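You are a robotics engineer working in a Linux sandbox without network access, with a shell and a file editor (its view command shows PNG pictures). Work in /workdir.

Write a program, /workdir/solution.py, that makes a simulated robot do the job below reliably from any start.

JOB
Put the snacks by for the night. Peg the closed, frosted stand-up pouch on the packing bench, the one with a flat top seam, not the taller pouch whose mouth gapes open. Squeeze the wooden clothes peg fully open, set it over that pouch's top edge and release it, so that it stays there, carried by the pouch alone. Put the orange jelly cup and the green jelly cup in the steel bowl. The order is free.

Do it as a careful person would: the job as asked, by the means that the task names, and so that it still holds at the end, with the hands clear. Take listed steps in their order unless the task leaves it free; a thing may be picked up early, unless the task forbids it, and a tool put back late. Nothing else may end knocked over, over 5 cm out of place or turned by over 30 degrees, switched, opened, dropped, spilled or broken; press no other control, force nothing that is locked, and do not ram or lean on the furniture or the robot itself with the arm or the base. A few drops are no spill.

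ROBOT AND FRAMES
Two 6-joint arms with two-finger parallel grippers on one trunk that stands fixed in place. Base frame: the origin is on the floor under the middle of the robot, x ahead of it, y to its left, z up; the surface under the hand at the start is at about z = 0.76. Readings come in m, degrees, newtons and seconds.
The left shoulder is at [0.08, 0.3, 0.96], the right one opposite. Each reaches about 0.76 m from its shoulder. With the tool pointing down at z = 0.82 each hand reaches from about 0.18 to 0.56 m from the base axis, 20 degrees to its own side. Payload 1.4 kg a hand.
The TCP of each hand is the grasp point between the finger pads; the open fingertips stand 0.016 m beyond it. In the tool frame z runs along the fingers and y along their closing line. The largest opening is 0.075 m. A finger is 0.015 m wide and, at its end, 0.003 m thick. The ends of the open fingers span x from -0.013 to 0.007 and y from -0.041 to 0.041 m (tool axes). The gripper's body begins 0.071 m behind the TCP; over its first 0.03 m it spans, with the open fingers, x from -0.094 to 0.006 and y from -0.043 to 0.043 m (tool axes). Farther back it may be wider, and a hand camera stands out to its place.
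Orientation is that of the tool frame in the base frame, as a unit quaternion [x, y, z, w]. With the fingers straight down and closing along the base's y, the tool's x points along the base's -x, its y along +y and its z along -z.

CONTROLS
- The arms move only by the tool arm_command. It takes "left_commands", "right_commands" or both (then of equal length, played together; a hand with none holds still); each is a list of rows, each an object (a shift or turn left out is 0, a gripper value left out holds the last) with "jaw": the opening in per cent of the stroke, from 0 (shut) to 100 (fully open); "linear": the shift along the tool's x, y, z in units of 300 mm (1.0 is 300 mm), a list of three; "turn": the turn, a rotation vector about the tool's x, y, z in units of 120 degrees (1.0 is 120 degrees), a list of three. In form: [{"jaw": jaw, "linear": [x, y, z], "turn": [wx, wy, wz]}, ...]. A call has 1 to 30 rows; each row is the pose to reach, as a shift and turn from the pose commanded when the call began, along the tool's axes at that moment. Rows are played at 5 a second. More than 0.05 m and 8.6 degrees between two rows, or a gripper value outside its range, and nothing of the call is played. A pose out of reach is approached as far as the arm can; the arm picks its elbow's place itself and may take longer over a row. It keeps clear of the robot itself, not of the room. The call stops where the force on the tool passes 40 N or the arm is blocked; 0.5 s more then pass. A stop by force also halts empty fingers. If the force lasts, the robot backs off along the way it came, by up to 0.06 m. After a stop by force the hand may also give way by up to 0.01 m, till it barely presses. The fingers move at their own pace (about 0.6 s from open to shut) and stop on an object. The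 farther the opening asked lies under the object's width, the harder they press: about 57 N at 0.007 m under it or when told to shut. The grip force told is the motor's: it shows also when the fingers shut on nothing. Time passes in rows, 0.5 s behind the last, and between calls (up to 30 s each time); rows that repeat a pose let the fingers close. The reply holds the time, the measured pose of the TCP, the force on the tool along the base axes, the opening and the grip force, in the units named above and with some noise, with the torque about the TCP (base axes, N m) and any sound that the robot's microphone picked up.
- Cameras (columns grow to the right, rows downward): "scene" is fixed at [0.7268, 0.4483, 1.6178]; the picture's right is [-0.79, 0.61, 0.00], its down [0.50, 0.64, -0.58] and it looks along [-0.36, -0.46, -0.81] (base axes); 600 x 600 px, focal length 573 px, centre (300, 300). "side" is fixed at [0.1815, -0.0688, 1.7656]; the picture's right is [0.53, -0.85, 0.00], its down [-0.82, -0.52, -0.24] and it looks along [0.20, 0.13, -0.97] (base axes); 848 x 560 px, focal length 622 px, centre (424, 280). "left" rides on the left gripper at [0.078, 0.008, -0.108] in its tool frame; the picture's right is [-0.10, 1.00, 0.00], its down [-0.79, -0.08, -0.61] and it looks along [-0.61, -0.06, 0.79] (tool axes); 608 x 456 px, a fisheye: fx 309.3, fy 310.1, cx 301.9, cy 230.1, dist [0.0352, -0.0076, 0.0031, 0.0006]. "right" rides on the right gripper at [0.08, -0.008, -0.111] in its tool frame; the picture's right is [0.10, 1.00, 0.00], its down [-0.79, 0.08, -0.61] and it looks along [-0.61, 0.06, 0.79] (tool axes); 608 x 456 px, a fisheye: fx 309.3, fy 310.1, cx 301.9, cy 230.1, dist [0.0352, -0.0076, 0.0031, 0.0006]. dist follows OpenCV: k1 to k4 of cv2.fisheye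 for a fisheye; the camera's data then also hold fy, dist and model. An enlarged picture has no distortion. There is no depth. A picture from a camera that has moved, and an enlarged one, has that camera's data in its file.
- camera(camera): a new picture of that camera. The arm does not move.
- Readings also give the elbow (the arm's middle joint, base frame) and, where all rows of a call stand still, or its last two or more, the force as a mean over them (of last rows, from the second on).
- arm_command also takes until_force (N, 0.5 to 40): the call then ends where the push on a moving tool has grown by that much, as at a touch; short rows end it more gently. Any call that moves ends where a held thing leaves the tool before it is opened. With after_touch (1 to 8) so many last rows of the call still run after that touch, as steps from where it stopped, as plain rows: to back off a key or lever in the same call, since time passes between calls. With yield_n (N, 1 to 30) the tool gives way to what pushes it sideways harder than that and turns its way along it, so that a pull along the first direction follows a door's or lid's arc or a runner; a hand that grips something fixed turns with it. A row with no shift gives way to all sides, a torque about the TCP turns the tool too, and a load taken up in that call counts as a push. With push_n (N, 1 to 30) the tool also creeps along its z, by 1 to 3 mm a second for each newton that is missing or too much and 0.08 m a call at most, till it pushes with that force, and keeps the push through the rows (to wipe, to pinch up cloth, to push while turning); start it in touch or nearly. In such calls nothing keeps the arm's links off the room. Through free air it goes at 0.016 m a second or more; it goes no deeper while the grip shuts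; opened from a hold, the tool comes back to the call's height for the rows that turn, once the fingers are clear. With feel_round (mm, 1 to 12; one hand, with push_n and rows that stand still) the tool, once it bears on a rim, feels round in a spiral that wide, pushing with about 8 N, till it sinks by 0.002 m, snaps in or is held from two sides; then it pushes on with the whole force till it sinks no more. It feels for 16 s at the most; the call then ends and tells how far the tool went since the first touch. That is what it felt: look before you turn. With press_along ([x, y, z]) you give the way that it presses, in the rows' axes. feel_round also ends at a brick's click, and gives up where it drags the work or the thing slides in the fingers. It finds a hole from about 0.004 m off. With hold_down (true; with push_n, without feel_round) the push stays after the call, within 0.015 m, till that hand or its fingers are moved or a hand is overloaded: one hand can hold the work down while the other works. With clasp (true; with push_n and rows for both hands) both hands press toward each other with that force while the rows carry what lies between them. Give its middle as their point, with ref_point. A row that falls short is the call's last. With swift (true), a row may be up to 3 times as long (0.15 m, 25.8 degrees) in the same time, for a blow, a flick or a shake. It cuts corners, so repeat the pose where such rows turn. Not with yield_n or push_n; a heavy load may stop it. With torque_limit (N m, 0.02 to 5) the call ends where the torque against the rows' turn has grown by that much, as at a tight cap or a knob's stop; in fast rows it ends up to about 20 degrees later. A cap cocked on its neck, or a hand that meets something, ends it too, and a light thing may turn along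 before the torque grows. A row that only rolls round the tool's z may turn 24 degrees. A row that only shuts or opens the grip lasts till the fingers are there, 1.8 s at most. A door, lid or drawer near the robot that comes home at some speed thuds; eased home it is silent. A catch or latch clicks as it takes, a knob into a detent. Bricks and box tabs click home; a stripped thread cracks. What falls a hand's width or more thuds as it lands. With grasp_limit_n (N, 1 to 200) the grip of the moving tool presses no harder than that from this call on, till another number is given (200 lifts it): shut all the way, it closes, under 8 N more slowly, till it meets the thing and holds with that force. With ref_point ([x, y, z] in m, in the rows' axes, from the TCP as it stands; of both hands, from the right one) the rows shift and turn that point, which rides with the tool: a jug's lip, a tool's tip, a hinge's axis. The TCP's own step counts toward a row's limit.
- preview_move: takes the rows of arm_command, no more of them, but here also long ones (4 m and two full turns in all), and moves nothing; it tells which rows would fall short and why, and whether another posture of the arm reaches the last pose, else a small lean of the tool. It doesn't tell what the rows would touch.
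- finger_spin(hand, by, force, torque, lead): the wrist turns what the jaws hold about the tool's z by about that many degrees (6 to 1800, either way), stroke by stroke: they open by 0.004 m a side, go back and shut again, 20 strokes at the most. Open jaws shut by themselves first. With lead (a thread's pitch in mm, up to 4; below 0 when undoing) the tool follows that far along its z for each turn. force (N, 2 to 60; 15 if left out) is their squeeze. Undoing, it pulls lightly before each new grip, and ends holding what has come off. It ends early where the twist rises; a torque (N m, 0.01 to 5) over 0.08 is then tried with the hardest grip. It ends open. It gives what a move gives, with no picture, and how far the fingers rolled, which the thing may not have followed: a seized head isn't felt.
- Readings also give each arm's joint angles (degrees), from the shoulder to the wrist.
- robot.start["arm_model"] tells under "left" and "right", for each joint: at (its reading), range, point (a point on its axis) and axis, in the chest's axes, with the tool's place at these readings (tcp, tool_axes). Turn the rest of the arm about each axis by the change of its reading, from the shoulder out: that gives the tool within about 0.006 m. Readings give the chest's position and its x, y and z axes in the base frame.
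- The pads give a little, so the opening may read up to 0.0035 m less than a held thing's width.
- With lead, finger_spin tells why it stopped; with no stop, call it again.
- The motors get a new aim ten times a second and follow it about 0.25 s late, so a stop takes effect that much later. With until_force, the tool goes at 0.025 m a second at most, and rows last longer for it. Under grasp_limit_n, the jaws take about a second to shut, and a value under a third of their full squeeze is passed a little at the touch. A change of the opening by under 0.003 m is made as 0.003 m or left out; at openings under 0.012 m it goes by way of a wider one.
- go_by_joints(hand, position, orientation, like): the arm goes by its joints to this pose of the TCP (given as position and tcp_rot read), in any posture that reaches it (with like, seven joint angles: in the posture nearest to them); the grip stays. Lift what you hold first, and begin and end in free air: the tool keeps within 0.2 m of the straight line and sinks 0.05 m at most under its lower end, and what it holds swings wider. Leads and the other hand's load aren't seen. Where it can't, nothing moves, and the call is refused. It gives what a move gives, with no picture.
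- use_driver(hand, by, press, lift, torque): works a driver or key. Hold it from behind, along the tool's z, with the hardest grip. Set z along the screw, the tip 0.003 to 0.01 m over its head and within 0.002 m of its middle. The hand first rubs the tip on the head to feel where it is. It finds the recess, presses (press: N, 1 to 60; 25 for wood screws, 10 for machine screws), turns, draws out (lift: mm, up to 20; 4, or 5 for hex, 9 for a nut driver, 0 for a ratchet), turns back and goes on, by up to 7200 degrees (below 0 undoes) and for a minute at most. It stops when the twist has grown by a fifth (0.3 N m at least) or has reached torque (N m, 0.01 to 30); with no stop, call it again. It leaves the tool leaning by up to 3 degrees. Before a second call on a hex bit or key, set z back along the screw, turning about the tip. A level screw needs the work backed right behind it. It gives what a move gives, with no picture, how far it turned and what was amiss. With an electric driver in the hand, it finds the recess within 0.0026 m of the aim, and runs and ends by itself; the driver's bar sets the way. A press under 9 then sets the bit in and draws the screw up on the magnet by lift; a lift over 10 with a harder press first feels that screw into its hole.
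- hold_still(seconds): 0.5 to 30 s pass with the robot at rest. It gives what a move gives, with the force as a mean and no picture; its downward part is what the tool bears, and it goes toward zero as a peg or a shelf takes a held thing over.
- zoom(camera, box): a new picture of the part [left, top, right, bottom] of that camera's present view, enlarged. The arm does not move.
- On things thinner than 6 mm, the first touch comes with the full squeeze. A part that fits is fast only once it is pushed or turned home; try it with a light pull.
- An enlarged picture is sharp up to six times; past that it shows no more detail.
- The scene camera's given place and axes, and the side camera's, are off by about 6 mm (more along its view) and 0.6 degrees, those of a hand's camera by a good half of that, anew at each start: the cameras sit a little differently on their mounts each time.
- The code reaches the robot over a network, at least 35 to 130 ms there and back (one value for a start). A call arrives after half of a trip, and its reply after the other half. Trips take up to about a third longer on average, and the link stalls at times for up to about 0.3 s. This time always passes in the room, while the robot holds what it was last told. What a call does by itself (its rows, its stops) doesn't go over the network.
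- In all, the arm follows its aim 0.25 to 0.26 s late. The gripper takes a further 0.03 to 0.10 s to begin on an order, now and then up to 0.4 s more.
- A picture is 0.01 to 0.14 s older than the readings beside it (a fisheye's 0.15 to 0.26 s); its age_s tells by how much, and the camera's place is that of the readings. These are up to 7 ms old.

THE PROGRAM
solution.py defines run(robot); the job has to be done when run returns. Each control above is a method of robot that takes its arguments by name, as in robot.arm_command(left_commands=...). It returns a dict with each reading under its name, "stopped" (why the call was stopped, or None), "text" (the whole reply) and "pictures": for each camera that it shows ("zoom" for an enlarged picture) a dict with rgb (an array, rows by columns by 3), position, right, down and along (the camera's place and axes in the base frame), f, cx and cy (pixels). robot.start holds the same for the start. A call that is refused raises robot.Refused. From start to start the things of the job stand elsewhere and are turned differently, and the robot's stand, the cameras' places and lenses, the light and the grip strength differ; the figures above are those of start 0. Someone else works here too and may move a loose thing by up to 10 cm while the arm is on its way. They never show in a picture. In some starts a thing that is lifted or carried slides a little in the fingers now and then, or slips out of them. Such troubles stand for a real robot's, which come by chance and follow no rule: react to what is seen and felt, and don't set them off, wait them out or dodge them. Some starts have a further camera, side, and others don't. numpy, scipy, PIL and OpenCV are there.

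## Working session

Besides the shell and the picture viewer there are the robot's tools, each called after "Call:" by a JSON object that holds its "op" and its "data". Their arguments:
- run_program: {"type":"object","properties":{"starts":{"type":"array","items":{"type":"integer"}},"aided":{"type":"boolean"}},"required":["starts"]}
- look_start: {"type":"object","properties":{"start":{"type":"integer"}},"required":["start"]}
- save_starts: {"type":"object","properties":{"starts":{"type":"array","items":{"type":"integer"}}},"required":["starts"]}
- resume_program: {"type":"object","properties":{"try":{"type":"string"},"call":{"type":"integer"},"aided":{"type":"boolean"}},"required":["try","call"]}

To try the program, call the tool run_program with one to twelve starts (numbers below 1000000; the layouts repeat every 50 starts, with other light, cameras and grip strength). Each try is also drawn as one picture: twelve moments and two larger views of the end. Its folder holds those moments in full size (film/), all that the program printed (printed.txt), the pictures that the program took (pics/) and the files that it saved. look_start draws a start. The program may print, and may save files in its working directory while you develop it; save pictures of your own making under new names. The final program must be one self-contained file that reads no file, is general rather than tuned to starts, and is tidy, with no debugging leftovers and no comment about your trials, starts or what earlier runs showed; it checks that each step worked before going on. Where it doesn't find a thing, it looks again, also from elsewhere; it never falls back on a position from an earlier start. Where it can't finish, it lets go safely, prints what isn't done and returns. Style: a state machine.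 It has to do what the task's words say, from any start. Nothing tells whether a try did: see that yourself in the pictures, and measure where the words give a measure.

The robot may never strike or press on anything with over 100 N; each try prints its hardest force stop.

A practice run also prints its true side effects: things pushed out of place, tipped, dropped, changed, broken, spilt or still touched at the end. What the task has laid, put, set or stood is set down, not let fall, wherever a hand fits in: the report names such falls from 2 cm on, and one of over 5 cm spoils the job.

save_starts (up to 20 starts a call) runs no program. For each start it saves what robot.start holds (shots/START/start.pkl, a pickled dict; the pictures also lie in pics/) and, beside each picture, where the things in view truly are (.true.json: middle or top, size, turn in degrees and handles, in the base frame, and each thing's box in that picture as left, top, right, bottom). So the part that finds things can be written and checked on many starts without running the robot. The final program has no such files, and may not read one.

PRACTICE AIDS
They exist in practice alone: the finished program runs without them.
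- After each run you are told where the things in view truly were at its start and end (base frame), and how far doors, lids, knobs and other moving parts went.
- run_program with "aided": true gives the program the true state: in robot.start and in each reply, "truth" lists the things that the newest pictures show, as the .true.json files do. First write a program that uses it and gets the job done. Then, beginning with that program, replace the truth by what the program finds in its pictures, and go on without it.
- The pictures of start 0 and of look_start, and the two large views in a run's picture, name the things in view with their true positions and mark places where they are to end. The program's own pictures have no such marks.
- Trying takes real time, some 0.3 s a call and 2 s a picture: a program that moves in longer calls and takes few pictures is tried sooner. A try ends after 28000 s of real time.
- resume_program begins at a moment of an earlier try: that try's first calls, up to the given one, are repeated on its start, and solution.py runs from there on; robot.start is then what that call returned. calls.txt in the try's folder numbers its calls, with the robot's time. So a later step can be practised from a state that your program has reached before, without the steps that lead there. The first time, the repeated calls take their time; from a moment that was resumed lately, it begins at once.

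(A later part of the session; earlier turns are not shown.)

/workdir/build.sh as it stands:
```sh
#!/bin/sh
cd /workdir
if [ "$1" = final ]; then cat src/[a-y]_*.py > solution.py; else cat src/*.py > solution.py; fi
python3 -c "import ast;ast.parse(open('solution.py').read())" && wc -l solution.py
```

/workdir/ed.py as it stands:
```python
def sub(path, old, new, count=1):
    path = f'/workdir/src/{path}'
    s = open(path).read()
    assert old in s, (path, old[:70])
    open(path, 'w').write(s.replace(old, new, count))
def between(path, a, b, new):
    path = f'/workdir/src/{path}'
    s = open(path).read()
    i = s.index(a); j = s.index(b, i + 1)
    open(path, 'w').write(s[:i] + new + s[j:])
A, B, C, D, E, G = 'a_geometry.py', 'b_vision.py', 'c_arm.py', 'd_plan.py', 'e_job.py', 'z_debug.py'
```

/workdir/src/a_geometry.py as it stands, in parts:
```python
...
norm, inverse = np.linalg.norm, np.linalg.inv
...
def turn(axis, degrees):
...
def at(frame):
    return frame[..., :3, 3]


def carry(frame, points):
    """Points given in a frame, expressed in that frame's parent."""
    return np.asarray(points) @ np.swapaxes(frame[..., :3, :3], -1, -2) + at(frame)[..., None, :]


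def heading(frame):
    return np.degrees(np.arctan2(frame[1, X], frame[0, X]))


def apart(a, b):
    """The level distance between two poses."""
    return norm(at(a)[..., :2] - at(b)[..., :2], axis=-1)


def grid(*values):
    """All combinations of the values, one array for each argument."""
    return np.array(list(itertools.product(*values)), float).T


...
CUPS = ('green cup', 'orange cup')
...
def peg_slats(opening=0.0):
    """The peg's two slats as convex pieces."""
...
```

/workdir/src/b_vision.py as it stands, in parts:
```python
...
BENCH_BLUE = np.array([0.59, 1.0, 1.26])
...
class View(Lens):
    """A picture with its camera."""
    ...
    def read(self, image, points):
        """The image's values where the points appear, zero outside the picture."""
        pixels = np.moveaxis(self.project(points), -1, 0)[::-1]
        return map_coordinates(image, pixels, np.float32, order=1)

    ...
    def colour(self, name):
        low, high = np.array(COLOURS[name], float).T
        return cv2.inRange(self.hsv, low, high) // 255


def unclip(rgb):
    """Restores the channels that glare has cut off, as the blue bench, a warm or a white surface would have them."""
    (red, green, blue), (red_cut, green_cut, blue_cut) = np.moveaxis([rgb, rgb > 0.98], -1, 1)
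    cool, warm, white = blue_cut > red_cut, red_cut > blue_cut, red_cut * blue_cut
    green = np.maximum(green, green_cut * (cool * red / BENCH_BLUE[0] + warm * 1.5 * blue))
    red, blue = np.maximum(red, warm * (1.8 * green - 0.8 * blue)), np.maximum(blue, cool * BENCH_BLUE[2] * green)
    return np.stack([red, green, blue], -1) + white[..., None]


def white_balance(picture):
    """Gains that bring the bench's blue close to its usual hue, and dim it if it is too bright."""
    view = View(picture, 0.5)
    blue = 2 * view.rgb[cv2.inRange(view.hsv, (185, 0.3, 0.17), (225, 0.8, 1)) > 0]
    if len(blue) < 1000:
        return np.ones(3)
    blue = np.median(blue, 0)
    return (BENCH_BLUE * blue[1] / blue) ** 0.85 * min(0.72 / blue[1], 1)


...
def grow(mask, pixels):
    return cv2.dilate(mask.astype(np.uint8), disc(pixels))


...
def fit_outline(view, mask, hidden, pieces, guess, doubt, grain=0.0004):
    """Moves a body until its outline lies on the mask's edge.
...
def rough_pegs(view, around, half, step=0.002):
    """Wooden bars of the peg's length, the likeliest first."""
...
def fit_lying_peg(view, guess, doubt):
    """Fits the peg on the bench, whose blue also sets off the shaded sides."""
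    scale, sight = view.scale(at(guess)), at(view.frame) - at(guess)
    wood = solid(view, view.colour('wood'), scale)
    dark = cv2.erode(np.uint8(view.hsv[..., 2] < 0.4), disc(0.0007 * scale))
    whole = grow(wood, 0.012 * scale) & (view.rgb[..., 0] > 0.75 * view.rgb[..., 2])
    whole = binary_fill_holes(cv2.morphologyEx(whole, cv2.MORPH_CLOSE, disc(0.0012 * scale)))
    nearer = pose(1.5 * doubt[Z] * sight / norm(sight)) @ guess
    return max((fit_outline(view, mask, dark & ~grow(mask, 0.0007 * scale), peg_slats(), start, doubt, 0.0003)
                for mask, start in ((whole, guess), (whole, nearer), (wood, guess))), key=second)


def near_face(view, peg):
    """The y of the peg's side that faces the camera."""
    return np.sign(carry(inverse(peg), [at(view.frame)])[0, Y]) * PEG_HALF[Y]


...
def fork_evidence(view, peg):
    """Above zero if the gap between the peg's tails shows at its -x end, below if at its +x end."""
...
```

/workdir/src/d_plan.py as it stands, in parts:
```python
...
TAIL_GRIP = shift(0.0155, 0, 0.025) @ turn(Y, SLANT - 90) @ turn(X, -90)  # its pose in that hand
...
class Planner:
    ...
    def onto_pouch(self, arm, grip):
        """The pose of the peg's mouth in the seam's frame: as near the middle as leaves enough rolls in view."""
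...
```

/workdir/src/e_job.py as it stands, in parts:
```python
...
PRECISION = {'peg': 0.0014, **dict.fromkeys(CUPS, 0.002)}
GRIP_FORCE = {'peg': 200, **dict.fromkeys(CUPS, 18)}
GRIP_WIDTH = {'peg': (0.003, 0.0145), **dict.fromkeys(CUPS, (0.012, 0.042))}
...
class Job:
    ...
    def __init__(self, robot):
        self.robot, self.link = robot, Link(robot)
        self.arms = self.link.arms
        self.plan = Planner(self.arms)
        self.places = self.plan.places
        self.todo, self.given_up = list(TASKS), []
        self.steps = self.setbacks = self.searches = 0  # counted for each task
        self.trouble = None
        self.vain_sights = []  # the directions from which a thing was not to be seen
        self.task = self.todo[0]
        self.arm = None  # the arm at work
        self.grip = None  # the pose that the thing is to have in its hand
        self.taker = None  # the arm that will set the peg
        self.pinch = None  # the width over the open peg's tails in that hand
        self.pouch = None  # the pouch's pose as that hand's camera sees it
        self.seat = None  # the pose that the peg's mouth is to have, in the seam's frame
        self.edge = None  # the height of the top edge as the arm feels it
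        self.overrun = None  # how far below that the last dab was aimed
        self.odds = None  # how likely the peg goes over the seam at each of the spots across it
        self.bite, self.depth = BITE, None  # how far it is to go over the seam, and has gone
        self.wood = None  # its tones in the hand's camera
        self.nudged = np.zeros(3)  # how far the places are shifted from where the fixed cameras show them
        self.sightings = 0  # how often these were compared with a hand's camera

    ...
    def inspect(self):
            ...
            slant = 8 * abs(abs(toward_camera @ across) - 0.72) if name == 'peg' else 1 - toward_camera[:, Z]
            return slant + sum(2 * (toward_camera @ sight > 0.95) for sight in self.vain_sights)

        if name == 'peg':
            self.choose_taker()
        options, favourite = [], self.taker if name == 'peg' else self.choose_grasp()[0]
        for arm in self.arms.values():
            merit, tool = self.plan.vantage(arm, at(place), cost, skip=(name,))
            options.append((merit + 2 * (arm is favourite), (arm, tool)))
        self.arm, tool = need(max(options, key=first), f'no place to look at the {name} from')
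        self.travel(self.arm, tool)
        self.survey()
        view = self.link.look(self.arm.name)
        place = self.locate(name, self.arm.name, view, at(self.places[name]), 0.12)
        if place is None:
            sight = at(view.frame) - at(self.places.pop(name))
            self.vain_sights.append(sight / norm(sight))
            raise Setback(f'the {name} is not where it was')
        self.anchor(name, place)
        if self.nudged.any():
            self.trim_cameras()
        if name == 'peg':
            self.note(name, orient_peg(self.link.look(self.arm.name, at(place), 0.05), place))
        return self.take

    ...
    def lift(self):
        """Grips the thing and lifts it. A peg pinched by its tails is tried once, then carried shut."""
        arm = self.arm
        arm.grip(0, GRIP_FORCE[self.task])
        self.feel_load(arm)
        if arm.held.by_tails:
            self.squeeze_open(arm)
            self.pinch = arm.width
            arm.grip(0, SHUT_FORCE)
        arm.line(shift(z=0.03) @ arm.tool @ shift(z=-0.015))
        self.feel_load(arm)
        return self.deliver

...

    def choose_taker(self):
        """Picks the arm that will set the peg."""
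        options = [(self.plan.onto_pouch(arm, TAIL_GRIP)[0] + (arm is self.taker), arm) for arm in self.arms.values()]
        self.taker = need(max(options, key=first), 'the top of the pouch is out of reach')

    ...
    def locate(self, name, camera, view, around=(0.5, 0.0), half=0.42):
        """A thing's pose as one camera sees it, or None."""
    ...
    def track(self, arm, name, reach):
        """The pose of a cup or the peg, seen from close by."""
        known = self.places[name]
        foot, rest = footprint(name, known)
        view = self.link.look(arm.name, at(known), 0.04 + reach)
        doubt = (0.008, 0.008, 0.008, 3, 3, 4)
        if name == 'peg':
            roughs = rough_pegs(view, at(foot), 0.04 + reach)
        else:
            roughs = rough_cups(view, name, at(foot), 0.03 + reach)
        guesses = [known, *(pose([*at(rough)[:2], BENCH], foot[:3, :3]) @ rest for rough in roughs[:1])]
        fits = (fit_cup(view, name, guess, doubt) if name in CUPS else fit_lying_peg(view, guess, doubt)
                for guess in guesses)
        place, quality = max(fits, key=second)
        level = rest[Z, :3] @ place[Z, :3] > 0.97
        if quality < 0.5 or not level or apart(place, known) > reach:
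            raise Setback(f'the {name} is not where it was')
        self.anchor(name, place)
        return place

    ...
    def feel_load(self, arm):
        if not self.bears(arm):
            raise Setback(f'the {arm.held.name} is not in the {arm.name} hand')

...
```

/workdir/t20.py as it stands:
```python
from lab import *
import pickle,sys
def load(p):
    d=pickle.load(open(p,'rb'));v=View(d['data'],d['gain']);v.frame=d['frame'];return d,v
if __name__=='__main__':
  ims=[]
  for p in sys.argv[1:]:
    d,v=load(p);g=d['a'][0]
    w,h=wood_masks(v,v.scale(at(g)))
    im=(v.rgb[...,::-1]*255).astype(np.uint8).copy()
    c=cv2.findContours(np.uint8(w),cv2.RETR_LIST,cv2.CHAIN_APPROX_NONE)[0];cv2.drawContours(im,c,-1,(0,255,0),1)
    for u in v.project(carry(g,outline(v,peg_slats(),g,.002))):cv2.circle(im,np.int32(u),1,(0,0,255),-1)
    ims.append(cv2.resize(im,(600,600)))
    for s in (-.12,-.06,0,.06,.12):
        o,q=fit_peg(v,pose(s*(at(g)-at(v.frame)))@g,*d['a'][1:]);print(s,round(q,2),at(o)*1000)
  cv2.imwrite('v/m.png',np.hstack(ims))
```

```bash
cd /workdir; cat > p1.py <<'E'
from ed import *
between(B, "def unclip(rgb):", "def white_balance(", '''def unclip(rgb):
    """Restores the channels that glare has cut off, as the blue bench or else a warm surface would have them."""
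    (red, green, blue), (warm, green_cut, blue_cut) = np.moveaxis([rgb, rgb > 0.98], -1, 1)
    cool = blue_cut > warm
    green = np.maximum(green, green_cut * (cool * red / BENCH_BLUE[0] + warm * 1.5 * blue))
    red, blue = np.maximum(red, warm * (1.8 * green - 0.8 * blue)), np.maximum(blue, cool * BENCH_BLUE[2] * green)
    return np.stack([red, green, blue], -1)


''')
sub(B, """        return cv2.inRange(self.hsv, low, high) // 255
""", """        mask = cv2.inRange(self.hsv, low, high) // 255
        return mask | grow(self.data['rgb'].min(-1) > 240, 1) if name == 'grey' else mask
""")
between(B, "    return max((fit_outline(view, mask, dark &", "def near_face", '''    fits = (fit_outline(view, mask, dark & ~grow(mask, 0.0007 * scale), peg_slats(), start, doubt, 0.0003)
            for mask, start in ((whole, guess), (whole, nearer), (wood, guess)))
    place, quality = max(fits, key=second)
    beyond = carry(place, grid((-0.05, -0.043, 0.043, 0.05), [0], [0]).T)
    runs_on = view.read(np.uint8(~wood), beyond).max() < 0.5  # as the bench's wooden edge does
    return place, 0.0 if runs_on else quality


''')
sub(E, """        if quality < 0.5 or not level or apart(place, known) > reach:
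""", """        if quality < max(LIKENESS[name] - 0.04 * self.setbacks, 0.5) or not level or apart(place, known) > reach:
""")
sub(E, "GRIP_FORCE = {", "LIKENESS = {'peg': 0.8, **dict.fromkeys(CUPS, 0.6)}  # the share of an outline that has to fit, from close by\nGRIP_FORCE = {")
sub(E, """        place = self.locate(name, self.arm.name, view, at(self.places[name]), 0.12)
        if place is None:
            sight = at(view.frame) - at(self.places.pop(name))
            self.vain_sights.append(sight / norm(sight))
""", """        sight = at(view.frame) - at(self.places[name])
        self.vain_sights.append(sight / norm(sight))
        place = self.locate(name, self.arm.name, view, at(self.places[name]), 0.12)
        if place is None:
            del self.places[name]
""")
sub(E, "self.vain_sights = []  # the directions from which a thing was not to be seen", "self.vain_sights = []  # the directions from which the thing was looked at since it was last lifted")
sub(E, """        self.feel_load(arm)
        return self.deliver

    def deliver""", """        self.feel_load(arm)
        self.vain_sights.clear()
        return self.deliver

    def deliver""")
sub(E, "options.append((merit + 2 * (arm is favourite), (arm, tool)))", "options.append((merit + 2 * (arm is favourite) - self.glare(arm), (arm, tool)))")
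sub(E, """        options = [(self.plan.onto_pouch(arm, TAIL_GRIP)[0] + (arm is self.taker), arm) for arm in self.arms.values()]
""", """        options = [(self.plan.onto_pouch(arm, TAIL_GRIP)[0] + (arm is self.taker) - self.glare(arm), arm)
                   for arm in self.arms.values()]
""")
sub(E, """    def choose_taker(self):""", """    def glare(self, arm):
        \"\"\"The cost of relying on a hand's camera whose pictures are overexposed.\"\"\"
        return 12 * max(0.82 - self.link.gains[arm.name][1], 0)

    def choose_taker(self):""")
E
python3 p1.py; sed -i 's/vain_sights/old_sights/g' src/e_job.py; ./build.sh; cat > t66.py <<'E'
from t20 import *
from PIL import Image
run='runs/105_start207'
gain=white_balance(dict(pickle.load(open(run+'/fit052.pkl','rb'))['data'],rgb=np.array(Image.open(run+'/pics/000_right.png').convert('RGB'))))
print(gain*100)
for n in (52,71,72,86,284,293,302,304,312,331):
    d=pickle.load(open(f'{run}/fit{n:03d}.pkl','rb'));v=View(d['data'],gain);v.frame=d['frame']
    P,q=fit_lying_peg(v,*d['a']);t=d['truth'][0]
    r=rough_pegs(v,at(P),0.12)
    print(n,round(d['out'][1],2),'->',round(q,2),(at(P)-t['centre'])*1000,'rough',[round(norm((at(x)-t['centre'])[:2])*1000) for x in r],'fork',[round(float(fork_evidence(v,P@turn(X,a))),2) for a in (0,90)], 'yaw',round(heading(P)-t['yaw']),'tt',t['tilt'],'up',P[2,:3])
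E
python3 t66.py; (python3 t62.py fit_lying_peg,fit_open_peg 0,1.3 3 > o1.txt &  python3 t62.py fit_cup,fit_pouch,fit_bowl 1.3 2 > o2.txt; wait); cat o1.txt o2.txt | sed 's/np.float64//g' | cut -c1-190
```

```text
1848 solution.py
[57.2 57.2 57.3]
52 0.78 -> 0.93 [ -1.1   4.3 -10.1] rough [6] fork [-1.01, 0.07] yaw 177 tt 0 up [0. 0. 1.]
71 0.85 -> 0.92 [ -0.7   4.8 -10.5] rough [6] fork [-0.93, 0.1] yaw 177 tt 0 up [ 0.1 -0.   1. ]
72 0.67 -> 0.99 [6.4 1.3 5.1] rough [15, 26, 110] fork [0.05, -0.01] yaw 0 tt 0 up [-0.   0.1  1. ]
86 0.68 -> 0.0 [-106.1  -72.5   32.4] rough [13, 122, 141] fork [-0.14, 0.13] yaw 143 tt 90 up [-0.1 -0.   1. ]
284 0.87 -> 0.0 [-83.6 -86.7   1.5] rough [13, 122, 112] fork [-0.06, 0.18] yaw 123 tt 90 up [0. 0. 1.]
293 0.88 -> 0.0 [-84.1 -85.9  -0.1] rough [13, 123, 112] fork [-0.02, 0.05] yaw 123 tt 90 up [-0.  0.  1.]
302 0.9 -> 0.0 [-83.8 -81.    1.5] rough [12, 122, 112] fork [-0.07, 0.05] yaw 123 tt 90 up [0. 0. 1.]
304 0.44 -> 0.0 [-86.1 -70.1   1.4] rough [167, 10, 122] fork [-0.17, -0.03] yaw 123 tt 90 up [-0.1  1.   0. ]
312 0.77 -> 0.9 [-85.4  -2.2  -0.3] rough [163, 130, 165] fork [-0.01, -0.1] yaw 123 tt 90 up [0. 0. 1.]
331 0.43 -> 0.0 [-82.7 -67.3 -26.7] rough [109, 8, 140] fork [-0.0, -0.08] yaw 123 tt 90 up [ 0.   1.  -0.2]
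fit_lying_peg 0.0 43 diff [0. 0. 0. 1.] q [90. 93. 98.] [('099_start206/fit088', (1.0), (1.0)), ('095_start111/fit075', (0.1), (0.99)), ('095_start111/fit096', (0.1), (0.92))]
fit_lying_peg 1.3 43 diff [ 0.4  0.9  1.5 21. ] q [50. 92. 97.] [('096_start21/fit073', (21.0), (0.5)), ('096_start23/fit082', (5.1), (1.0)), ('096_start21/fit052', (3.6), (0.92))]
fit_open_peg 0.0 3 diff [0.1 0.5 0.7 0.9] q [89. 89. 92.] [('096_start23/fit109', (0.9), (0.92)), ('095_start112/fit100', (0.1), (0.96)), ('099_start204/fit100', (0.0), (0.89))]
fit_open_peg 1.3 3 diff [1.6 2.8 3.6 4.1] q [84. 85. 88.] [('095_start112/fit100', (4.1), (0.84)), ('096_start23/fit109', (1.6), (0.88)), ('099_start204/fit100', (0.1), (0.89))]
fit_cup 1.3 34 diff [0.8 1.9 5.9 9.9] q [80. 86. 95.] [('095_start111/fit016', (9.9), (0.98)), ('096_start21/fit038', (9.3), (0.8)), ('099_start204/fit016', (8.4), (0.94))]
fit_pouch 1.3 24 diff [0.9 1.9 2.9 3.5] q [62. 77. 88.] [('099_start204/fit119', (3.5), (0.94)), ('099_start202/fit190', (3.5), (0.88)), ('098_start22/fit150', (3.3), (0.81))]
fit_bowl 1.3 10 diff [1.6 2.3 5.6 6.9] q [78. 84. 97.] [('099_start201/fit001', (6.9), (0.94)), ('095_start116/fit001', (5.4), (0.94)), ('095_start69/fit001', (2.3), (0.95))]
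```

```bash
cd /workdir && ls && cat build.sh && wc -l src/*.py solution.py && cat noside.txt
```

```text
__pycache__
build.sh
dev.py
e1.py
e10.py
e11.py
e12.py
e13.py
e14.py
e15.py
e16.py
e17.py
e18.py
e19.py
e2.py
e3.py
e4.py
e5.py
e6.py
e7.py
e8.py
e9.py
ed.py
exp.sh
exp_head.py
expo.pkl
fits.pkl
hovers.pkl
kin.py
lab.py
lg.sh
lint.py
lying.pkl
mode.txt
mont.py
mouth.py
noside.txt
o1.txt
o2.txt
p1.py
pics
rings.pkl
runs
shots
show.py
solution.py
src
src_old1
src_old2
src_old3
src_old4
st.sh
start0
strip.py
t1.py
t10.py
t11.py
t12.py
t13.py
t14.py
t15.py
t16.py
t17.py
t18.py
t19.py
t2.py
t20.py
t21.py
t22.py
t23.py
t24.py
t25.py
t26.py
t27.py
t28.py
t29.py
t3.py
t30.py
t31.py
t32.py
t33.py
t34.py
t35.py
t36.py
t4.py
t40.py
t41.py
t42.py
t43.py
t44.py
t45.py
t46.py
t47.py
t48.py
t49.py
t5.py
t50.py
t51.py
t52.py
t53.py
t54.py
t55.py
t56.py
t57.py
t58.py
t59.py
t6.py
t60.py
t61.py
t62.py
t63.py
t64.py
t65.py
t66.py
t7.py
t8.py
t9.py
truth.py
v
x_rel.py
x_slip.py
x_stroke.py
#!/bin/sh
cd /workdir
if [ "$1" = final ]; then cat src/[a-y]_*.py > solution.py; else cat src/*.py > solution.py; fi
python3 -c "import ast;ast.parse(open('solution.py').read())" && wc -l solution.py
   136 src/a_geometry.py
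   459 src/b_vision.py
   231 src/c_arm.py
   276 src/d_plan.py
   645 src/e_job.py
   101 src/z_debug.py
  1848 solution.py
  3696 total
half
```

```bash
cd /workdir && cat src/a_geometry.py src/b_vision.py
```

```text
"""Puts both jelly cups in the steel bowl and pegs the closed wafer-roll pouch.

Poses are 4 x 4 matrices in the base frame. Lengths are in metres, angles in degrees.
"""
import itertools
import operator

import cv2
import numpy as np
from scipy.ndimage import binary_fill_holes, map_coordinates
from scipy.optimize import least_squares
from scipy.spatial.transform import Rotation

# ------------------------------------------------------------------ geometry

X, Y, Z = 0, 1, 2
UP = np.array([0.0, 0.0, 1.0])
norm, inverse = np.linalg.norm, np.linalg.inv
first, second = operator.itemgetter(0), operator.itemgetter(1)


def pose(position, rotation=np.eye(3)):
    position = np.asarray(position, float)
    result = np.zeros(np.broadcast_shapes(position.shape[:-1], rotation.shape[:-2]) + (4, 4))
    result[..., :3, :3], result[..., :3, 3], result[..., 3, 3] = rotation, position, 1
    return result


def shift(x=0.0, y=0.0, z=0.0):
    return pose(np.stack(np.broadcast_arrays(x, y, z), -1))


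def turn(axis, degrees):
    angle = np.radians(degrees)
    result = pose(np.zeros(np.shape(angle) + (3,)))
    i, j = (axis + 1) % 3, (axis + 2) % 3
    result[..., i, i] = result[..., j, j] = np.cos(angle)
    result[..., j, i], result[..., i, j] = np.sin(angle), -np.sin(angle)
    return result


def twist(step):
    """The pose for a shift (first three numbers) and a rotation vector (last three)."""
    return pose(step[:3], Rotation.from_rotvec(step[3:], degrees=True).as_matrix())


def untwist(frame):
    return np.r_[frame[:3, 3], Rotation.from_matrix(frame[:3, :3]).as_rotvec(degrees=True)]


def at(frame):
    return frame[..., :3, 3]


def carry(frame, points):
    """Points given in a frame, expressed in that frame's parent."""
    return np.asarray(points) @ np.swapaxes(frame[..., :3, :3], -1, -2) + at(frame)[..., None, :]


def heading(frame):
    return np.degrees(np.arctan2(frame[1, X], frame[0, X]))


def apart(a, b):
    """The level distance between two poses."""
    return norm(at(a)[..., :2] - at(b)[..., :2], axis=-1)


def grid(*values):
    """All combinations of the values, one array for each argument."""
    return np.array(list(itertools.product(*values)), float).T


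def circle(radius, height=0.0, count=36):
    return carry(turn(Z, np.arange(count) * 360 / count), [[radius, 0, height]])[:, 0]


# ------------------------------------------------------------------ the things of the job

BENCH = 0.76

# Jelly cup: stands on its flange. Origin in the middle of the flange.
CUPS = ('green cup', 'orange cup')
CUP = [circle(0.0195, 0.0005),
       np.r_[circle(0.0145, 0.001), circle(0.012, 0.016), circle(0.007, 0.0225)]]

# Bowl: part of a sphere with a flat bottom. Origin in the middle of the rim.
BOWL_RIM, BOWL_SPHERE, BOWL_HEIGHT, BOWL_DEPTH = 0.1, 0.094, 0.09, 0.087

# Peg: origin at the hinge, x toward the mouth, y along the hinge.
PEG_HALF = np.array([0.036, 0.005, 0.006])
PEG_OPEN, PEG_ON_SEAM = 12.0, 4.5  # the angle between its slats
MOUTH, PINCH = shift(PEG_HALF[X]), shift(-0.0205)  # its tip, and where the fingers squeeze its tails

# Closed pouch: origin amid the upper ends of its wafer rolls, x along the seam.
ROLLS_HEIGHT, POUCH_HEIGHT = 0.1045, 0.159
SEAM = shift(0, 0.0011, POUCH_HEIGHT - ROLLS_HEIGHT) @ turn(Z, 2.8)  # the middle of its top edge
ROLL_ENDS = 0.001 * np.array([
    [-29.7, -12.5, -1.3], [-14.0, -11.7, -0.8], [0.3, -11.7, 0.0], [13.5, -10.7, -1.3],
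    [32.0, -11.0, 1.3], [-38.0, 0.7, 0.1], [-21.2, -0.3, -0.3], [-8.6, 1.3, 0.7],
    [7.2, 0.4, 1.0], [23.2, -0.8, -1.3], [36.8, -1.2, -0.2], [-31.1, 11.5, -0.8],
    [-14.5, 11.3, 1.1], [0.1, 11.8, 0.2], [14.5, 10.5, 0.8], [29.4, 12.3, 0.7]])

# Heat sealer, only an obstacle: half size of its base, and its raised lever seen from there.
SEALER_HALF = np.array([0.16, 0.04, 0.04])
SEALER_LEVER = shift(-0.017, 0, 0.102) @ turn(Y, 20)

# The ways in which each thing can rest, seen from a level frame on the bench under it.
RESTS = {
    'peg': [shift(z=PEG_HALF[Y if roll % 180 else Z]) @ turn(X, roll) for roll in range(0, 360, 90)],
    'bowl': [shift(z=BOWL_HEIGHT)],
    'pouch': [shift(z=ROLLS_HEIGHT)],
    **dict.fromkeys(CUPS, [shift(), shift(z=0.0177) @ turn(Y, 115), shift(z=0.0225) @ turn(Y, 180)]),
}


def footprint(name, place):
    """The level frame on the bench under a thing, and the way it rests there."""
    rest = max(RESTS[name], key=lambda rest: rest[Z, :3] @ place[Z, :3])
    return shift(*at(place)[:2], BENCH) @ turn(Z, heading(place @ inverse(rest))), rest


def settle(name, place):
    """The nearest pose in which a thing rests on the bench."""
    foot, rest = footprint(name, place)
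    return foot @ rest


def peg_slats(opening=0.0):
    """The peg's two slats as convex pieces."""
    profile = [(0.036, 0), (0.036, 0.006), (-0.036, 0.006), (-0.036, 0.004), (0, 0)]
    slat = np.array([(x, y, z) for x, z in profile for y in (-0.005, 0.005)])
    slat = carry(turn(Y, -opening / 2), slat)
    return [slat, slat * [1, 1, -1]]


# ------------------------------------------------------------------ seeing

COLOURS = {  # ranges of hue, saturation and value
    'green cup': ((118, 170), (0.42, 1), (0.12, 1)),
    'orange cup': ((12, 36), (0.42, 1), (0.12, 1)),
    'wood': ((30, 55), (0.21, 0.8), (0.12, 1)),
    'rolls': ((62, 116), (0.25, 1), (0.15, 1)),
    'teal': ((165, 195), (0.25, 0.7), (0.2, 1)),
    'bench': ((196, 216), (0.33, 1), (0.2, 1)),
    'grey': ((0, 360), (0, 0.3), (0, 1)),
}
BENCH_BLUE = np.array([0.59, 1.0, 1.26])


class Lens:
    """A camera's place and projection."""

    def __init__(self, picture):
        self.data = picture
        self.size = np.array(picture['rgb'].shape[1::-1])
        self.frame = pose(picture['position'], np.stack([picture[k] for k in ('right', 'down', 'along')], 1))

    def project(self, points):
        """The pixels at which points appear."""
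        local = (np.asarray(points) - at(self.frame)) @ self.frame[:3, :3]
        radius = norm(local[..., :2], axis=-1, keepdims=True) + 1e-12
        angle = np.minimum(np.arctan2(radius, local[..., 2:]), 1.5)
        if self.data.get('model') == 'fisheye':
            spread = angle * np.polyval([*self.data['dist'][::-1], 1], angle ** 2)
        else:
            spread = np.tan(angle)
        focal = [self.data['f'], self.data.get('fy', self.data['f'])]
        centre = [self.data['cx'] - 0.5, self.data['cy'] - 0.5]
        return local[..., :2] / radius * spread * focal + centre

    def scale(self, point):
        """Pixels per metre at a point."""
        return self.data['f'] / norm(point - at(self.frame))

    def shows(self, points):
        pixels = self.project(points)
        return ((pixels > 1) & (pixels < self.size - 2)).all(-1)


class View(Lens):
    """A picture with its camera."""

    def __init__(self, picture, gain=1.0):
        super().__init__(picture)
        self.rgb = cv2.GaussianBlur(np.float32(unclip(picture['rgb'] / 255) * gain).clip(0, 1), (0, 0), 0.7)
        self.hsv = cv2.cvtColor(self.rgb, cv2.COLOR_RGB2HSV)

    def read(self, image, points):
        """The image's values where the points appear, zero outside the picture."""
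        pixels = np.moveaxis(self.project(points), -1, 0)[::-1]
        return map_coordinates(image, pixels, np.float32, order=1)

    def flatten(self, image, frame, half, step):
        """The image laid onto a square in the frame's xy plane."""
        ticks = np.arange(-round(half / step), round(half / step) + 1) * step
        x, y = np.meshgrid(ticks, ticks)
        return self.read(image, carry(frame, np.stack([x, y, 0 * x], -1)))

    def tones(self, points=None):
        """Brightness and tint of all pixels, or at points, scaled so that alike surfaces differ by under one."""
        rgb = self.rgb if points is None else np.stack([self.read(plane, points) for plane in cv2.split(self.rgb)], -1)
        logs = np.log(rgb + 0.05)
        level = logs.mean(-1, keepdims=True)
        return np.concatenate([level / 0.35, (logs - level) / 0.1], -1)

    def colour(self, name):
        low, high = np.array(COLOURS[name], float).T
        mask = cv2.inRange(self.hsv, low, high) // 255
        return mask | grow(self.data['rgb'].min(-1) > 240, 1) if name == 'grey' else mask


def unclip(rgb):
    """Restores the channels that glare has cut off, as the blue bench or else a warm surface would have them."""
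    (red, green, blue), (warm, green_cut, blue_cut) = np.moveaxis([rgb, rgb > 0.98], -1, 1)
    cool = blue_cut > warm
    green = np.maximum(green, green_cut * (cool * red / BENCH_BLUE[0] + warm * 1.5 * blue))
    red, blue = np.maximum(red, warm * (1.8 * green - 0.8 * blue)), np.maximum(blue, cool * BENCH_BLUE[2] * green)
    return np.stack([red, green, blue], -1)


def white_balance(picture):
    """Gains that bring the bench's blue close to its usual hue, and dim it if it is too bright."""
    view = View(picture, 0.5)
    blue = 2 * view.rgb[cv2.inRange(view.hsv, (185, 0.3, 0.17), (225, 0.8, 1)) > 0]
    if len(blue) < 1000:
        return np.ones(3)
    blue = np.median(blue, 0)
    return (BENCH_BLUE * blue[1] / blue) ** 0.85 * min(0.72 / blue[1], 1)


def disc(radius):
    return cv2.getStructuringElement(cv2.MORPH_ELLIPSE, (2 * int(round(radius)) + 1,) * 2)


def grow(mask, pixels):
    return cv2.dilate(mask.astype(np.uint8), disc(pixels))


def solid(view, mask, scale):
    """A mask without specks and holes, its edge moved to halfway between the colours on either side."""
    mask = cv2.morphologyEx(np.uint8(mask), cv2.MORPH_OPEN, disc(0.0003 * scale))
    inside, outside = cv2.erode(mask, disc(2)), 1 - grow(mask, 3)
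    unlike = []
    for part in (inside, outside):
        colour = cv2.GaussianBlur(view.rgb * part[..., None], (0, 0), 3)
        weight = cv2.GaussianBlur(np.float32(part), (0, 0), 3)[..., None] + 1e-9
        unlike.append(norm(view.rgb - colour / weight, axis=-1))
    return binary_fill_holes(inside | (1 - outside) & (unlike[0] < unlike[1]))


def blobs(view, colour, height, around, half, step=0.001):
    """Patches of a colour on a level plane, as (pose, length, width, area)."""
    plane = shift(around[0], around[1], height)
    flat = (view.flatten(view.colour(colour), plane, half, step) > 0.5).astype(np.uint8)
    flat = cv2.morphologyEx(flat, cv2.MORPH_CLOSE, np.ones((3, 3)))
    for contour in cv2.findContours(flat, cv2.RETR_EXTERNAL, cv2.CHAIN_APPROX_SIMPLE)[0]:
        (column, row), sides, angle = cv2.minAreaRect(contour)
        place = plane @ shift(column * step - half, row * step - half)
        yield (place @ turn(Z, angle + 90 * (sides[1] > sides[0])), max(sides) * step,
               min(sides) * step, cv2.contourArea(contour) * step ** 2)


def stencil(flat, points, step):
    """For each spot of a flattened image, the image's mean over the points laid around that spot."""
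    cells = np.round(np.asarray(points)[:, :2] / step).astype(int)
    border, size = abs(cells).max(), len(flat)
    padded = np.pad(flat, border)
    return sum(padded[row:row + size, column:column + size] for column, row in cells + border) / len(cells)


def peaks(votes, least, spacing, step):
    """Up to three highest spots of a flattened image, as (shift from its middle, row, column)."""
    votes, middle = np.float32(votes), len(votes) // 2
    for _ in range(3):
        row, column = np.unravel_index(votes.argmax(), votes.shape)
        if votes[row, column] > least:
            yield shift((column - middle) * step, (row - middle) * step), row, column
        cv2.circle(votes, (int(column), int(row)), round(spacing / step), 0, -1)


def outline(view, pieces, frame, spacing):
    """Points, in the body's frame, on the outline of a body made of convex pieces."""
    flats = [view.project(carry(frame, piece)).astype(np.float32) for piece in pieces]
    hulls = [cv2.convexHull(flat, returnPoints=False)[:, 0] for flat in flats]
    result = []
    for k, (piece, hull) in enumerate(zip(pieces, hulls)):
        points = np.concatenate([np.linspace(a, b, int(norm(b - a) / spacing) + 1, endpoint=False)
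                                 for a, b in zip(piece[hull], piece[np.roll(hull, 1)])])
        others = [flats[j][hulls[j]] for j in range(len(pieces)) if j != k]
        result += [point for point, pixel in zip(points, view.project(carry(frame, points)))
                   if all(cv2.pointPolygonTest(other, tuple(pixel), True) < -1 for other in others)]
    return np.array(result)


def soften(errors):
    """Residuals whose squares grow only slowly for outliers."""
    return np.sign(errors) * np.sqrt(np.log1p(errors ** 2))


def refine(residuals, start):
    """Least squares on parameters that are counted in their own standard deviations."""
    def total(x):
        return np.r_[residuals(x), x]

    def slope(x):
        return np.stack([(total(x + d) - total(x - d)) / 0.02 for d in 0.01 * np.eye(len(x))], 1)

    return least_squares(total, start, slope, method='lm', max_nfev=25).x


def fit_outline(view, mask, hidden, pieces, guess, doubt, grain=0.0004):
    """Moves a body until its outline lies on the mask's edge.

    doubt: how far the guess may be off, as a twist in the body's frame.
    Returns the pose and the share of the outline that agrees with the picture.
    """
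    mask = mask.astype(np.uint8)
    edge = (cv2.distanceTransform(1 - mask, cv2.DIST_L2, 0) - cv2.distanceTransform(mask, cv2.DIST_L2, 0)
            + mask - 0.5) / view.scale(at(guess))
    grain = max(grain, 0.8 / view.scale(at(guess)))
    step, doubt = np.zeros(6), np.array(doubt, float)
    for tolerance in (8 * grain, 3 * grain, grain, grain):
        frame = guess @ twist(step * doubt)
        every = outline(view, pieces, frame, 3 * grain)
        placed = carry(frame, every)
        points = every[view.shows(placed) & (view.read(hidden, placed) < 0.5)]
        if len(points) < 12:
            return guess, 0.0

        def errors(step):
            return view.read(edge, carry(guess @ twist(step * doubt), points))

        step = refine(lambda step: 12 / np.sqrt(len(points)) * soften(errors(step) / tolerance), step)
    agreeing = np.sum(abs(errors(step)) < 2 * grain)
    return guess @ twist(step * doubt), agreeing / max(len(points), 0.5 * len(every))


def rough_cups(view, colour, around, half):
    """Patches that may be the cup: vivid, or amid bare bench. The likeliest first."""
    middle, rated = grid(*[np.linspace(-0.012, 0.012, 7)] * 2, [0.012]).T, []
    for place, length, width, area in blobs(view, colour, BENCH + 0.008, around, half):
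        if 0.018 < length < 0.06 and width > 0.013 and area > 0.0002 and area > 0.55 * length * width:
            cup = pose([*at(place)[:2], BENCH])
            vivid = np.percentile(view.read(view.hsv[..., 1], carry(cup, middle)), 85)
            rated.append((2 * vivid + view.read(view.colour('bench'), carry(cup, circle(0.035))).mean(), cup))
    return [cup for rating, cup in sorted(rated, key=first, reverse=True) if rating > 1.25]


def rough_pegs(view, around, half, step=0.002):
    """Wooden bars of the peg's length, the likeliest first."""
    plane = shift(around[0], around[1], BENCH + PEG_HALF[Z])
    wood = view.flatten(view.colour('wood') * (view.rgb[..., 1] - view.rgb[..., 2]), plane, half, step)
    wood = np.minimum(wood, 0.18) / 0.18
    bare = stencil(view.flatten(view.colour('bench'), plane, half, step), circle(0.045, count=16), step)
    thirds = [grid(middle + np.array([-0.008, 0, 0.008]), (-0.002, 0.002), [0]).T for middle in (-0.023, 0, 0.023)]
    flanks = [grid(np.linspace(-0.03, 0.03, 5), [side], [0]).T for side in (-0.018, 0.018)]
    flanks += [grid(end * np.array([0.042, 0.048, 0.054]), [0], [0]).T for end in (-1, 1)]
    turns = turn(Z, np.arange(0, 180, 7.5))
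    votes = np.array([np.min([stencil(wood, carry(turned, part), step) for part in thirds], 0)
                      - 0.5 * np.sum([stencil(wood, carry(turned, part), step) for part in flanks], 0)
                      for turned in turns])
    return [plane @ spot @ turns[votes[:, row, column].argmax()]
            for spot, row, column in peaks(votes.max(0) * (0.4 + bare), 0.15, 0.04, step)]


def rough_pouches(view, around, half):
    """Patches of the green wafer rolls, which only the closed pouch holds."""
    return [pose([*at(place)[:2], BENCH + ROLLS_HEIGHT]) for place, length, _, area
            in blobs(view, 'rolls', BENCH + 0.065, around, half, 0.002) if area > 0.0012 and length < 0.25]


def rough_bowls(view, around, half, step=0.004):
    """The circle on the rim's level that is grey inside and coloured outside."""
    plane, grey = shift(around[0], around[1], BENCH + BOWL_HEIGHT), view.colour('grey')
    inside, outside = (view.flatten(image, plane, half + BOWL_RIM, step) for image in (grey, 1 - grey))
    votes = np.mean([stencil(inside, [0.92 * point], step) * stencil(outside, [1.08 * point], step)
                     for point in circle(BOWL_RIM)], 0)
    return [plane @ spot for spot, *_ in peaks(votes, 0.35, 0.1, step)][:1]


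def cup_in_bowl(view, colour, bowl, step=0.002):
    """Where a patch of the cup's colour lies on the steel of the bowl's bottom, or None."""
    plane = bowl @ shift(z=0.01 - BOWL_DEPTH)
    sight = at(view.frame) - at(plane)
    if sight[Z] < 0.9 * norm(sight[:2]):
        return None
    jelly, steel = (view.flatten(view.colour(name), plane, 0.1, step) for name in (colour, 'grey'))
    votes = stencil(jelly, np.r_[circle(0.004, count=4), circle(0.008, count=8)], step)
    votes *= stencil(steel, circle(0.028, count=16), step)
    return next((plane @ spot @ shift(z=-0.01) for spot, *_ in peaks(votes, 0.25, 0.02, step)
                 if norm(at(spot)) < 0.065), None)


def find_sealer(views):
    """The middle of the sealer's teal base, or None."""
    base = SEALER_HALF * grid(np.linspace(-1, 1, 12), (-1, 0, 1), (-1, 0, 1)).T
    lever = carry(SEALER_LEVER, grid(np.linspace(-0.05, 0.15, 10), (-0.015, 0, 0.015), (-0.01, 0.01)).T)
    x, y = grid(np.arange(0.5, 1.0, 0.01), np.arange(-0.7, 0.0, 0.01))
    places = shift(x, y, BENCH + SEALER_HALF[Z])
    points = carry(places, np.r_[base, lever])
    votes = sum(view.read(view.colour('teal') - view.colour('bench').astype(np.float32), points).mean(1)
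                for view in views)
    return places[votes.argmax()] if votes.max() > 0.1 else None


def fit_cup(view, colour, guess, doubt):
    """Fits the cup by its jelly and the pale flange around that."""
    scale = view.scale(at(guess))
    near = np.zeros(view.rgb.shape[:2], np.uint8)
    cv2.circle(near, np.int32(view.project(at(guess) + 0.008 * UP)), int(0.03 * scale), 1, -1)
    body = cv2.morphologyEx(view.colour(colour) & near, cv2.MORPH_CLOSE, disc(0.002 * scale))
    body = binary_fill_holes(body)
    near = grow(body, 0.004 * scale)
    mask = binary_fill_holes(body | near & (view.rgb[..., 0] > 0.62 * view.rgb[..., 2]))
    return fit_outline(view, mask, 0 * near, CUP, guess, doubt, 0.0005)


def fit_any_cup(view, colour, foot, doubt):
    """Fits the cup standing on its flange or, if that fits badly, in the other ways it can rest."""
    upright, lying, inverted = RESTS[colour]
    place, quality = fit_cup(view, colour, foot @ upright, doubt)
    if quality > 0.8:
        return place, quality
    guesses = [foot @ inverted, *(foot @ turn(Z, np.arange(0, 360, 45)) @ lying)]
    tipped = max((fit_cup(view, colour, guess, np.r_[doubt[:3], 10, 3, 10]) for guess in guesses), key=second)
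    return tipped if tipped[1] > quality + 0.15 else (place, quality)


def fit_bowl(view, guess, doubt):
    """Fits the bowl by its rim."""
    grey = cv2.morphologyEx(view.colour('grey'), cv2.MORPH_CLOSE, disc(0.004 * view.scale(at(guess))))
    return fit_outline(view, grey, 0 * grey, [circle(BOWL_RIM, count=72)], guess, doubt, 0.0015)


def fit_lying_peg(view, guess, doubt):
    """Fits the peg on the bench, whose blue also sets off the shaded sides."""
    scale, sight = view.scale(at(guess)), at(view.frame) - at(guess)
    wood = solid(view, view.colour('wood'), scale)
    dark = cv2.erode(np.uint8(view.hsv[..., 2] < 0.4), disc(0.0007 * scale))
    whole = grow(wood, 0.012 * scale) & (view.rgb[..., 0] > 0.75 * view.rgb[..., 2])
    whole = binary_fill_holes(cv2.morphologyEx(whole, cv2.MORPH_CLOSE, disc(0.0012 * scale)))
    nearer = pose(1.5 * doubt[Z] * sight / norm(sight)) @ guess
    fits = (fit_outline(view, mask, dark & ~grow(mask, 0.0007 * scale), peg_slats(), start, doubt, 0.0003)
            for mask, start in ((whole, guess), (whole, nearer), (wood, guess)))
    place, quality = max(fits, key=second)
    beyond = carry(place, grid((-0.05, -0.043, 0.043, 0.05), [0], [0]).T)
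    runs_on = view.read(np.uint8(~wood), beyond).max() < 0.5  # as the bench's wooden edge does
    return place, 0.0 if runs_on else quality


def near_face(view, peg):
    """The y of the peg's side that faces the camera."""
    return np.sign(carry(inverse(peg), [at(view.frame)])[0, Y]) * PEG_HALF[Y]


def along_slats(opening, x, y, z):
    """Points given for one slat of the shut peg, on both slats of the opened one."""
    points = carry(turn(Y, -opening / 2), grid(x, [y], [z]).T)
    return np.array([points, points * [1, 1, -1]])


def jaw_tones(view, peg):
    """The tones of four parts of the open peg's jaws, as the light falls on them."""
    points = along_slats(PEG_OPEN, np.linspace(0.006, 0.031, 10), near_face(view, peg), 0.003)
    return np.median(view.tones(carry(peg, points)).reshape(4, 5, -1), 1)


def unlikeness(tones, samples):
    return np.min([norm(tones - sample, axis=-1) for sample in samples], 0)


def fit_open_peg(view, guess, doubt):
    """Fits the peg in the hand by its jaws; the fingers shade its tails. The doubt counts about the pinched spot."""
    scale, unlike = view.scale(at(guess)), unlikeness(view.tones(), jaw_tones(view, guess))
    tails = np.zeros(unlike.shape, np.uint8)
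    cv2.circle(tails, np.int32(view.project(at(guess @ shift(-0.028)))), int(0.022 * scale), 1, -1)
    slats = [carry(inverse(PINCH), slat) for slat in peg_slats(PEG_OPEN)]
    masks = (solid(view, unlike < limit, scale) for limit in (0.5, 0.9))
    fits = (fit_outline(view, mask, tails, slats, guess @ PINCH, doubt, 0.0003) for mask in masks)
    pinch, quality = max(fits, key=second)
    return pinch @ inverse(PINCH), quality


def fork_evidence(view, peg):
    """Above zero if the gap between the peg's tails shows at its -x end, below if at its +x end."""
    def shade(along, across):
        points = carry(peg, grid(along, [near_face(view, peg)], across).T)
        red, blue = (np.log(view.read(view.rgb[..., channel], points) + 0.05) for channel in (0, 2))
        return np.stack([red, 2 * (red - blue)], 1)

    oddness = []
    for end in (-1, 1):
        wood = np.median(shade(end * np.linspace(0.006, 0.014, 9), (-0.004, -0.003, 0.003, 0.004)), 0)
        gap = shade(end * np.linspace(0.02, 0.034, 15), (-0.002, -0.0015, -0.001, 0.001, 0.0015, 0.002))
        oddness.append(norm(gap - wood, axis=1).mean())
    return oddness[0] - oddness[1]


def orient_peg(view, peg):
    """The same pose with the peg's mouth and hinge the right way round."""
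    ways = [peg @ turn(Z, yaw) @ turn(X, roll) for roll in (0, 90) for yaw in (0, 180)]
    return max(ways, key=lambda way: fork_evidence(view, way))


def peg_cover(view, guess, wood, reach=0.012):
    """The largest share of the clamped peg, near a guess, that has the wood's tones and stands out."""
    ticks = np.arange(-reach, reach, 0.001)
    moves = grid(ticks, ticks, [0]).T @ view.frame[:3, :3].T
    pegs = (pose(moves) @ guess)[:, None, None] @ turn(Y, np.arange(-12, 13, 2))[:, None]
    along, face = np.linspace(-0.014, 0.032, 12), near_face(view, guess)
    inside, beside = (view.tones(carry(pegs, along_slats(PEG_ON_SEAM, along, face, z))) for z in (0.0035, 0.0085))
    leeway = np.array([2, 1.5, 1.5, 1.5])
    wooden, distinct = unlikeness(inside / leeway, wood / leeway) < 1, norm(inside - beside, axis=-1) > 0.6
    return np.mean(wooden & distinct, (-1, -2)).max()


def find_fingertips(view, tool, width):
    """Where the corners of both fingertips appear, near where they should be; or None."""
    blue, green, red = view.rgb[..., 2], view.rgb[..., 1], view.rgb[..., 0]
    brightness = view.hsv[..., 2] + 3 * np.maximum(np.maximum(red, green) - blue - 0.04, 0)
    half, step, tips = 0.016, 0.0001, []
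    for side in (-1, 1):
        plane = tool @ shift(0.006, side * (width / 2 + 0.0016), 0.016) @ turn(Y, -31)
        flat = view.flatten(brightness, plane, half, step)
        dark = np.uint8(flat < np.mean(np.percentile(flat, (2, 60))))
        labels = cv2.connectedComponents(cv2.morphologyEx(dark, cv2.MORPH_OPEN, disc(3)))[1]
        base = labels[:, 0][labels[:, 0] > 0]
        if not len(base):
            return None
        rows, columns = np.nonzero(labels == np.bincount(base).argmax())
        seen = np.array([columns.max(), rows[columns > columns.max() - 8].mean()]) * step - half
        tips.append((at(plane), at(plane @ shift(*seen))))
    return np.swapaxes(tips, 0, 1)


def ring_likeness(view, frame, half, step):
    """How much each spot of a square in the frame's xy plane looks like the end of a wafer roll."""
    flat = view.flatten(view.rgb[..., 1] - 0.6 * view.rgb[..., 2], frame, half, step)
    ticks = np.arange(-round(0.006 / step), round(0.006 / step) + 1) * step
    radius = np.hypot(*np.meshgrid(ticks, ticks))
    hole, wall = radius < 0.0031, (radius > 0.0039) & (radius < 0.006)

    def mean(image, where):
        return cv2.filter2D(image, -1, np.float32(where / where.sum()))

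    variance = np.maximum(mean(flat ** 2, hole | wall) - mean(flat, hole | wall) ** 2, 0)
    return (mean(flat, wall) - mean(flat, hole)) / (2.2 * np.sqrt(variance + 1.5e-4))


def match_pouch(view, guess, reach, headings, step=0.0005):
    """Slides and turns the pattern of roll ends around a guess to where it fits best."""
    border = round(0.045 / step)
    likeness = cv2.dilate(ring_likeness(view, guess, reach + 0.045, step), disc(0.0012 / step))
    turns = turn(Z, np.array(headings))
    votes = np.array([stencil(likeness, carry(turned, ROLL_ENDS), step)[border:-border, border:-border]
                      for turned in turns])
    spot, row, column = next(peaks(votes.max(0), -np.inf, reach, step))
    return guess @ spot @ turns[votes[:, row, column].argmax()]


def fit_pouch(view, guess, doubt, step=0.0002):
    """Refines the pouch's pose on its roll ends; returns it and the share of them that agree."""
    x, doubt = np.zeros(6), np.array(doubt, float)
    for reach in (0.003, 0.002, 0.0015):
        frame, count, ends, spots = guess @ twist(x * doubt), round(reach / step), [], []
        for end in ROLL_ENDS:
            likeness = ring_likeness(view, frame @ pose(end), reach + 0.006, step)[30:-30, 30:-30]
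            row, column = np.unravel_index(likeness.argmax(), likeness.shape)
            if likeness.max() > 0.5:
                ends.append(end)
                spots.append(end + [(column - count) * step, (row - count) * step, 0])
        if len(ends) < 5:
            return guess, 0.0
        pixels = view.project(carry(frame, spots))

        def errors(x):
            return (view.project(carry(guess @ twist(x * doubt), ends)) - pixels) / view.scale(at(guess))

        x = refine(lambda x: 4 * soften(errors(x).ravel() / (0.25 * reach)), x)
    return guess @ twist(x * doubt), np.sum(norm(errors(x), axis=1) < 0.0007) / len(ROLL_ENDS)


def seek_pouch(view, guess, reach):
    """Fits the pouch from close by; the camera may be pitched, nearer or farther than its readings tell."""
    best = guess, 0.0
    for farther, pitch in itertools.product((0, 0.015, -0.015), (0, -3.5, 3.5, -7, 7)):
        start = view.frame @ turn(X, pitch) @ shift(z=farther) @ inverse(view.frame) @ guess
        rough = match_pouch(view, start, reach, range(-10, 11, 2))
        best = max(best, fit_pouch(view, rough, (0.005, 0.005, 0.008, 3, 3, 3)), key=second)
        if best[1] > 0.65:
            break
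    return best
```

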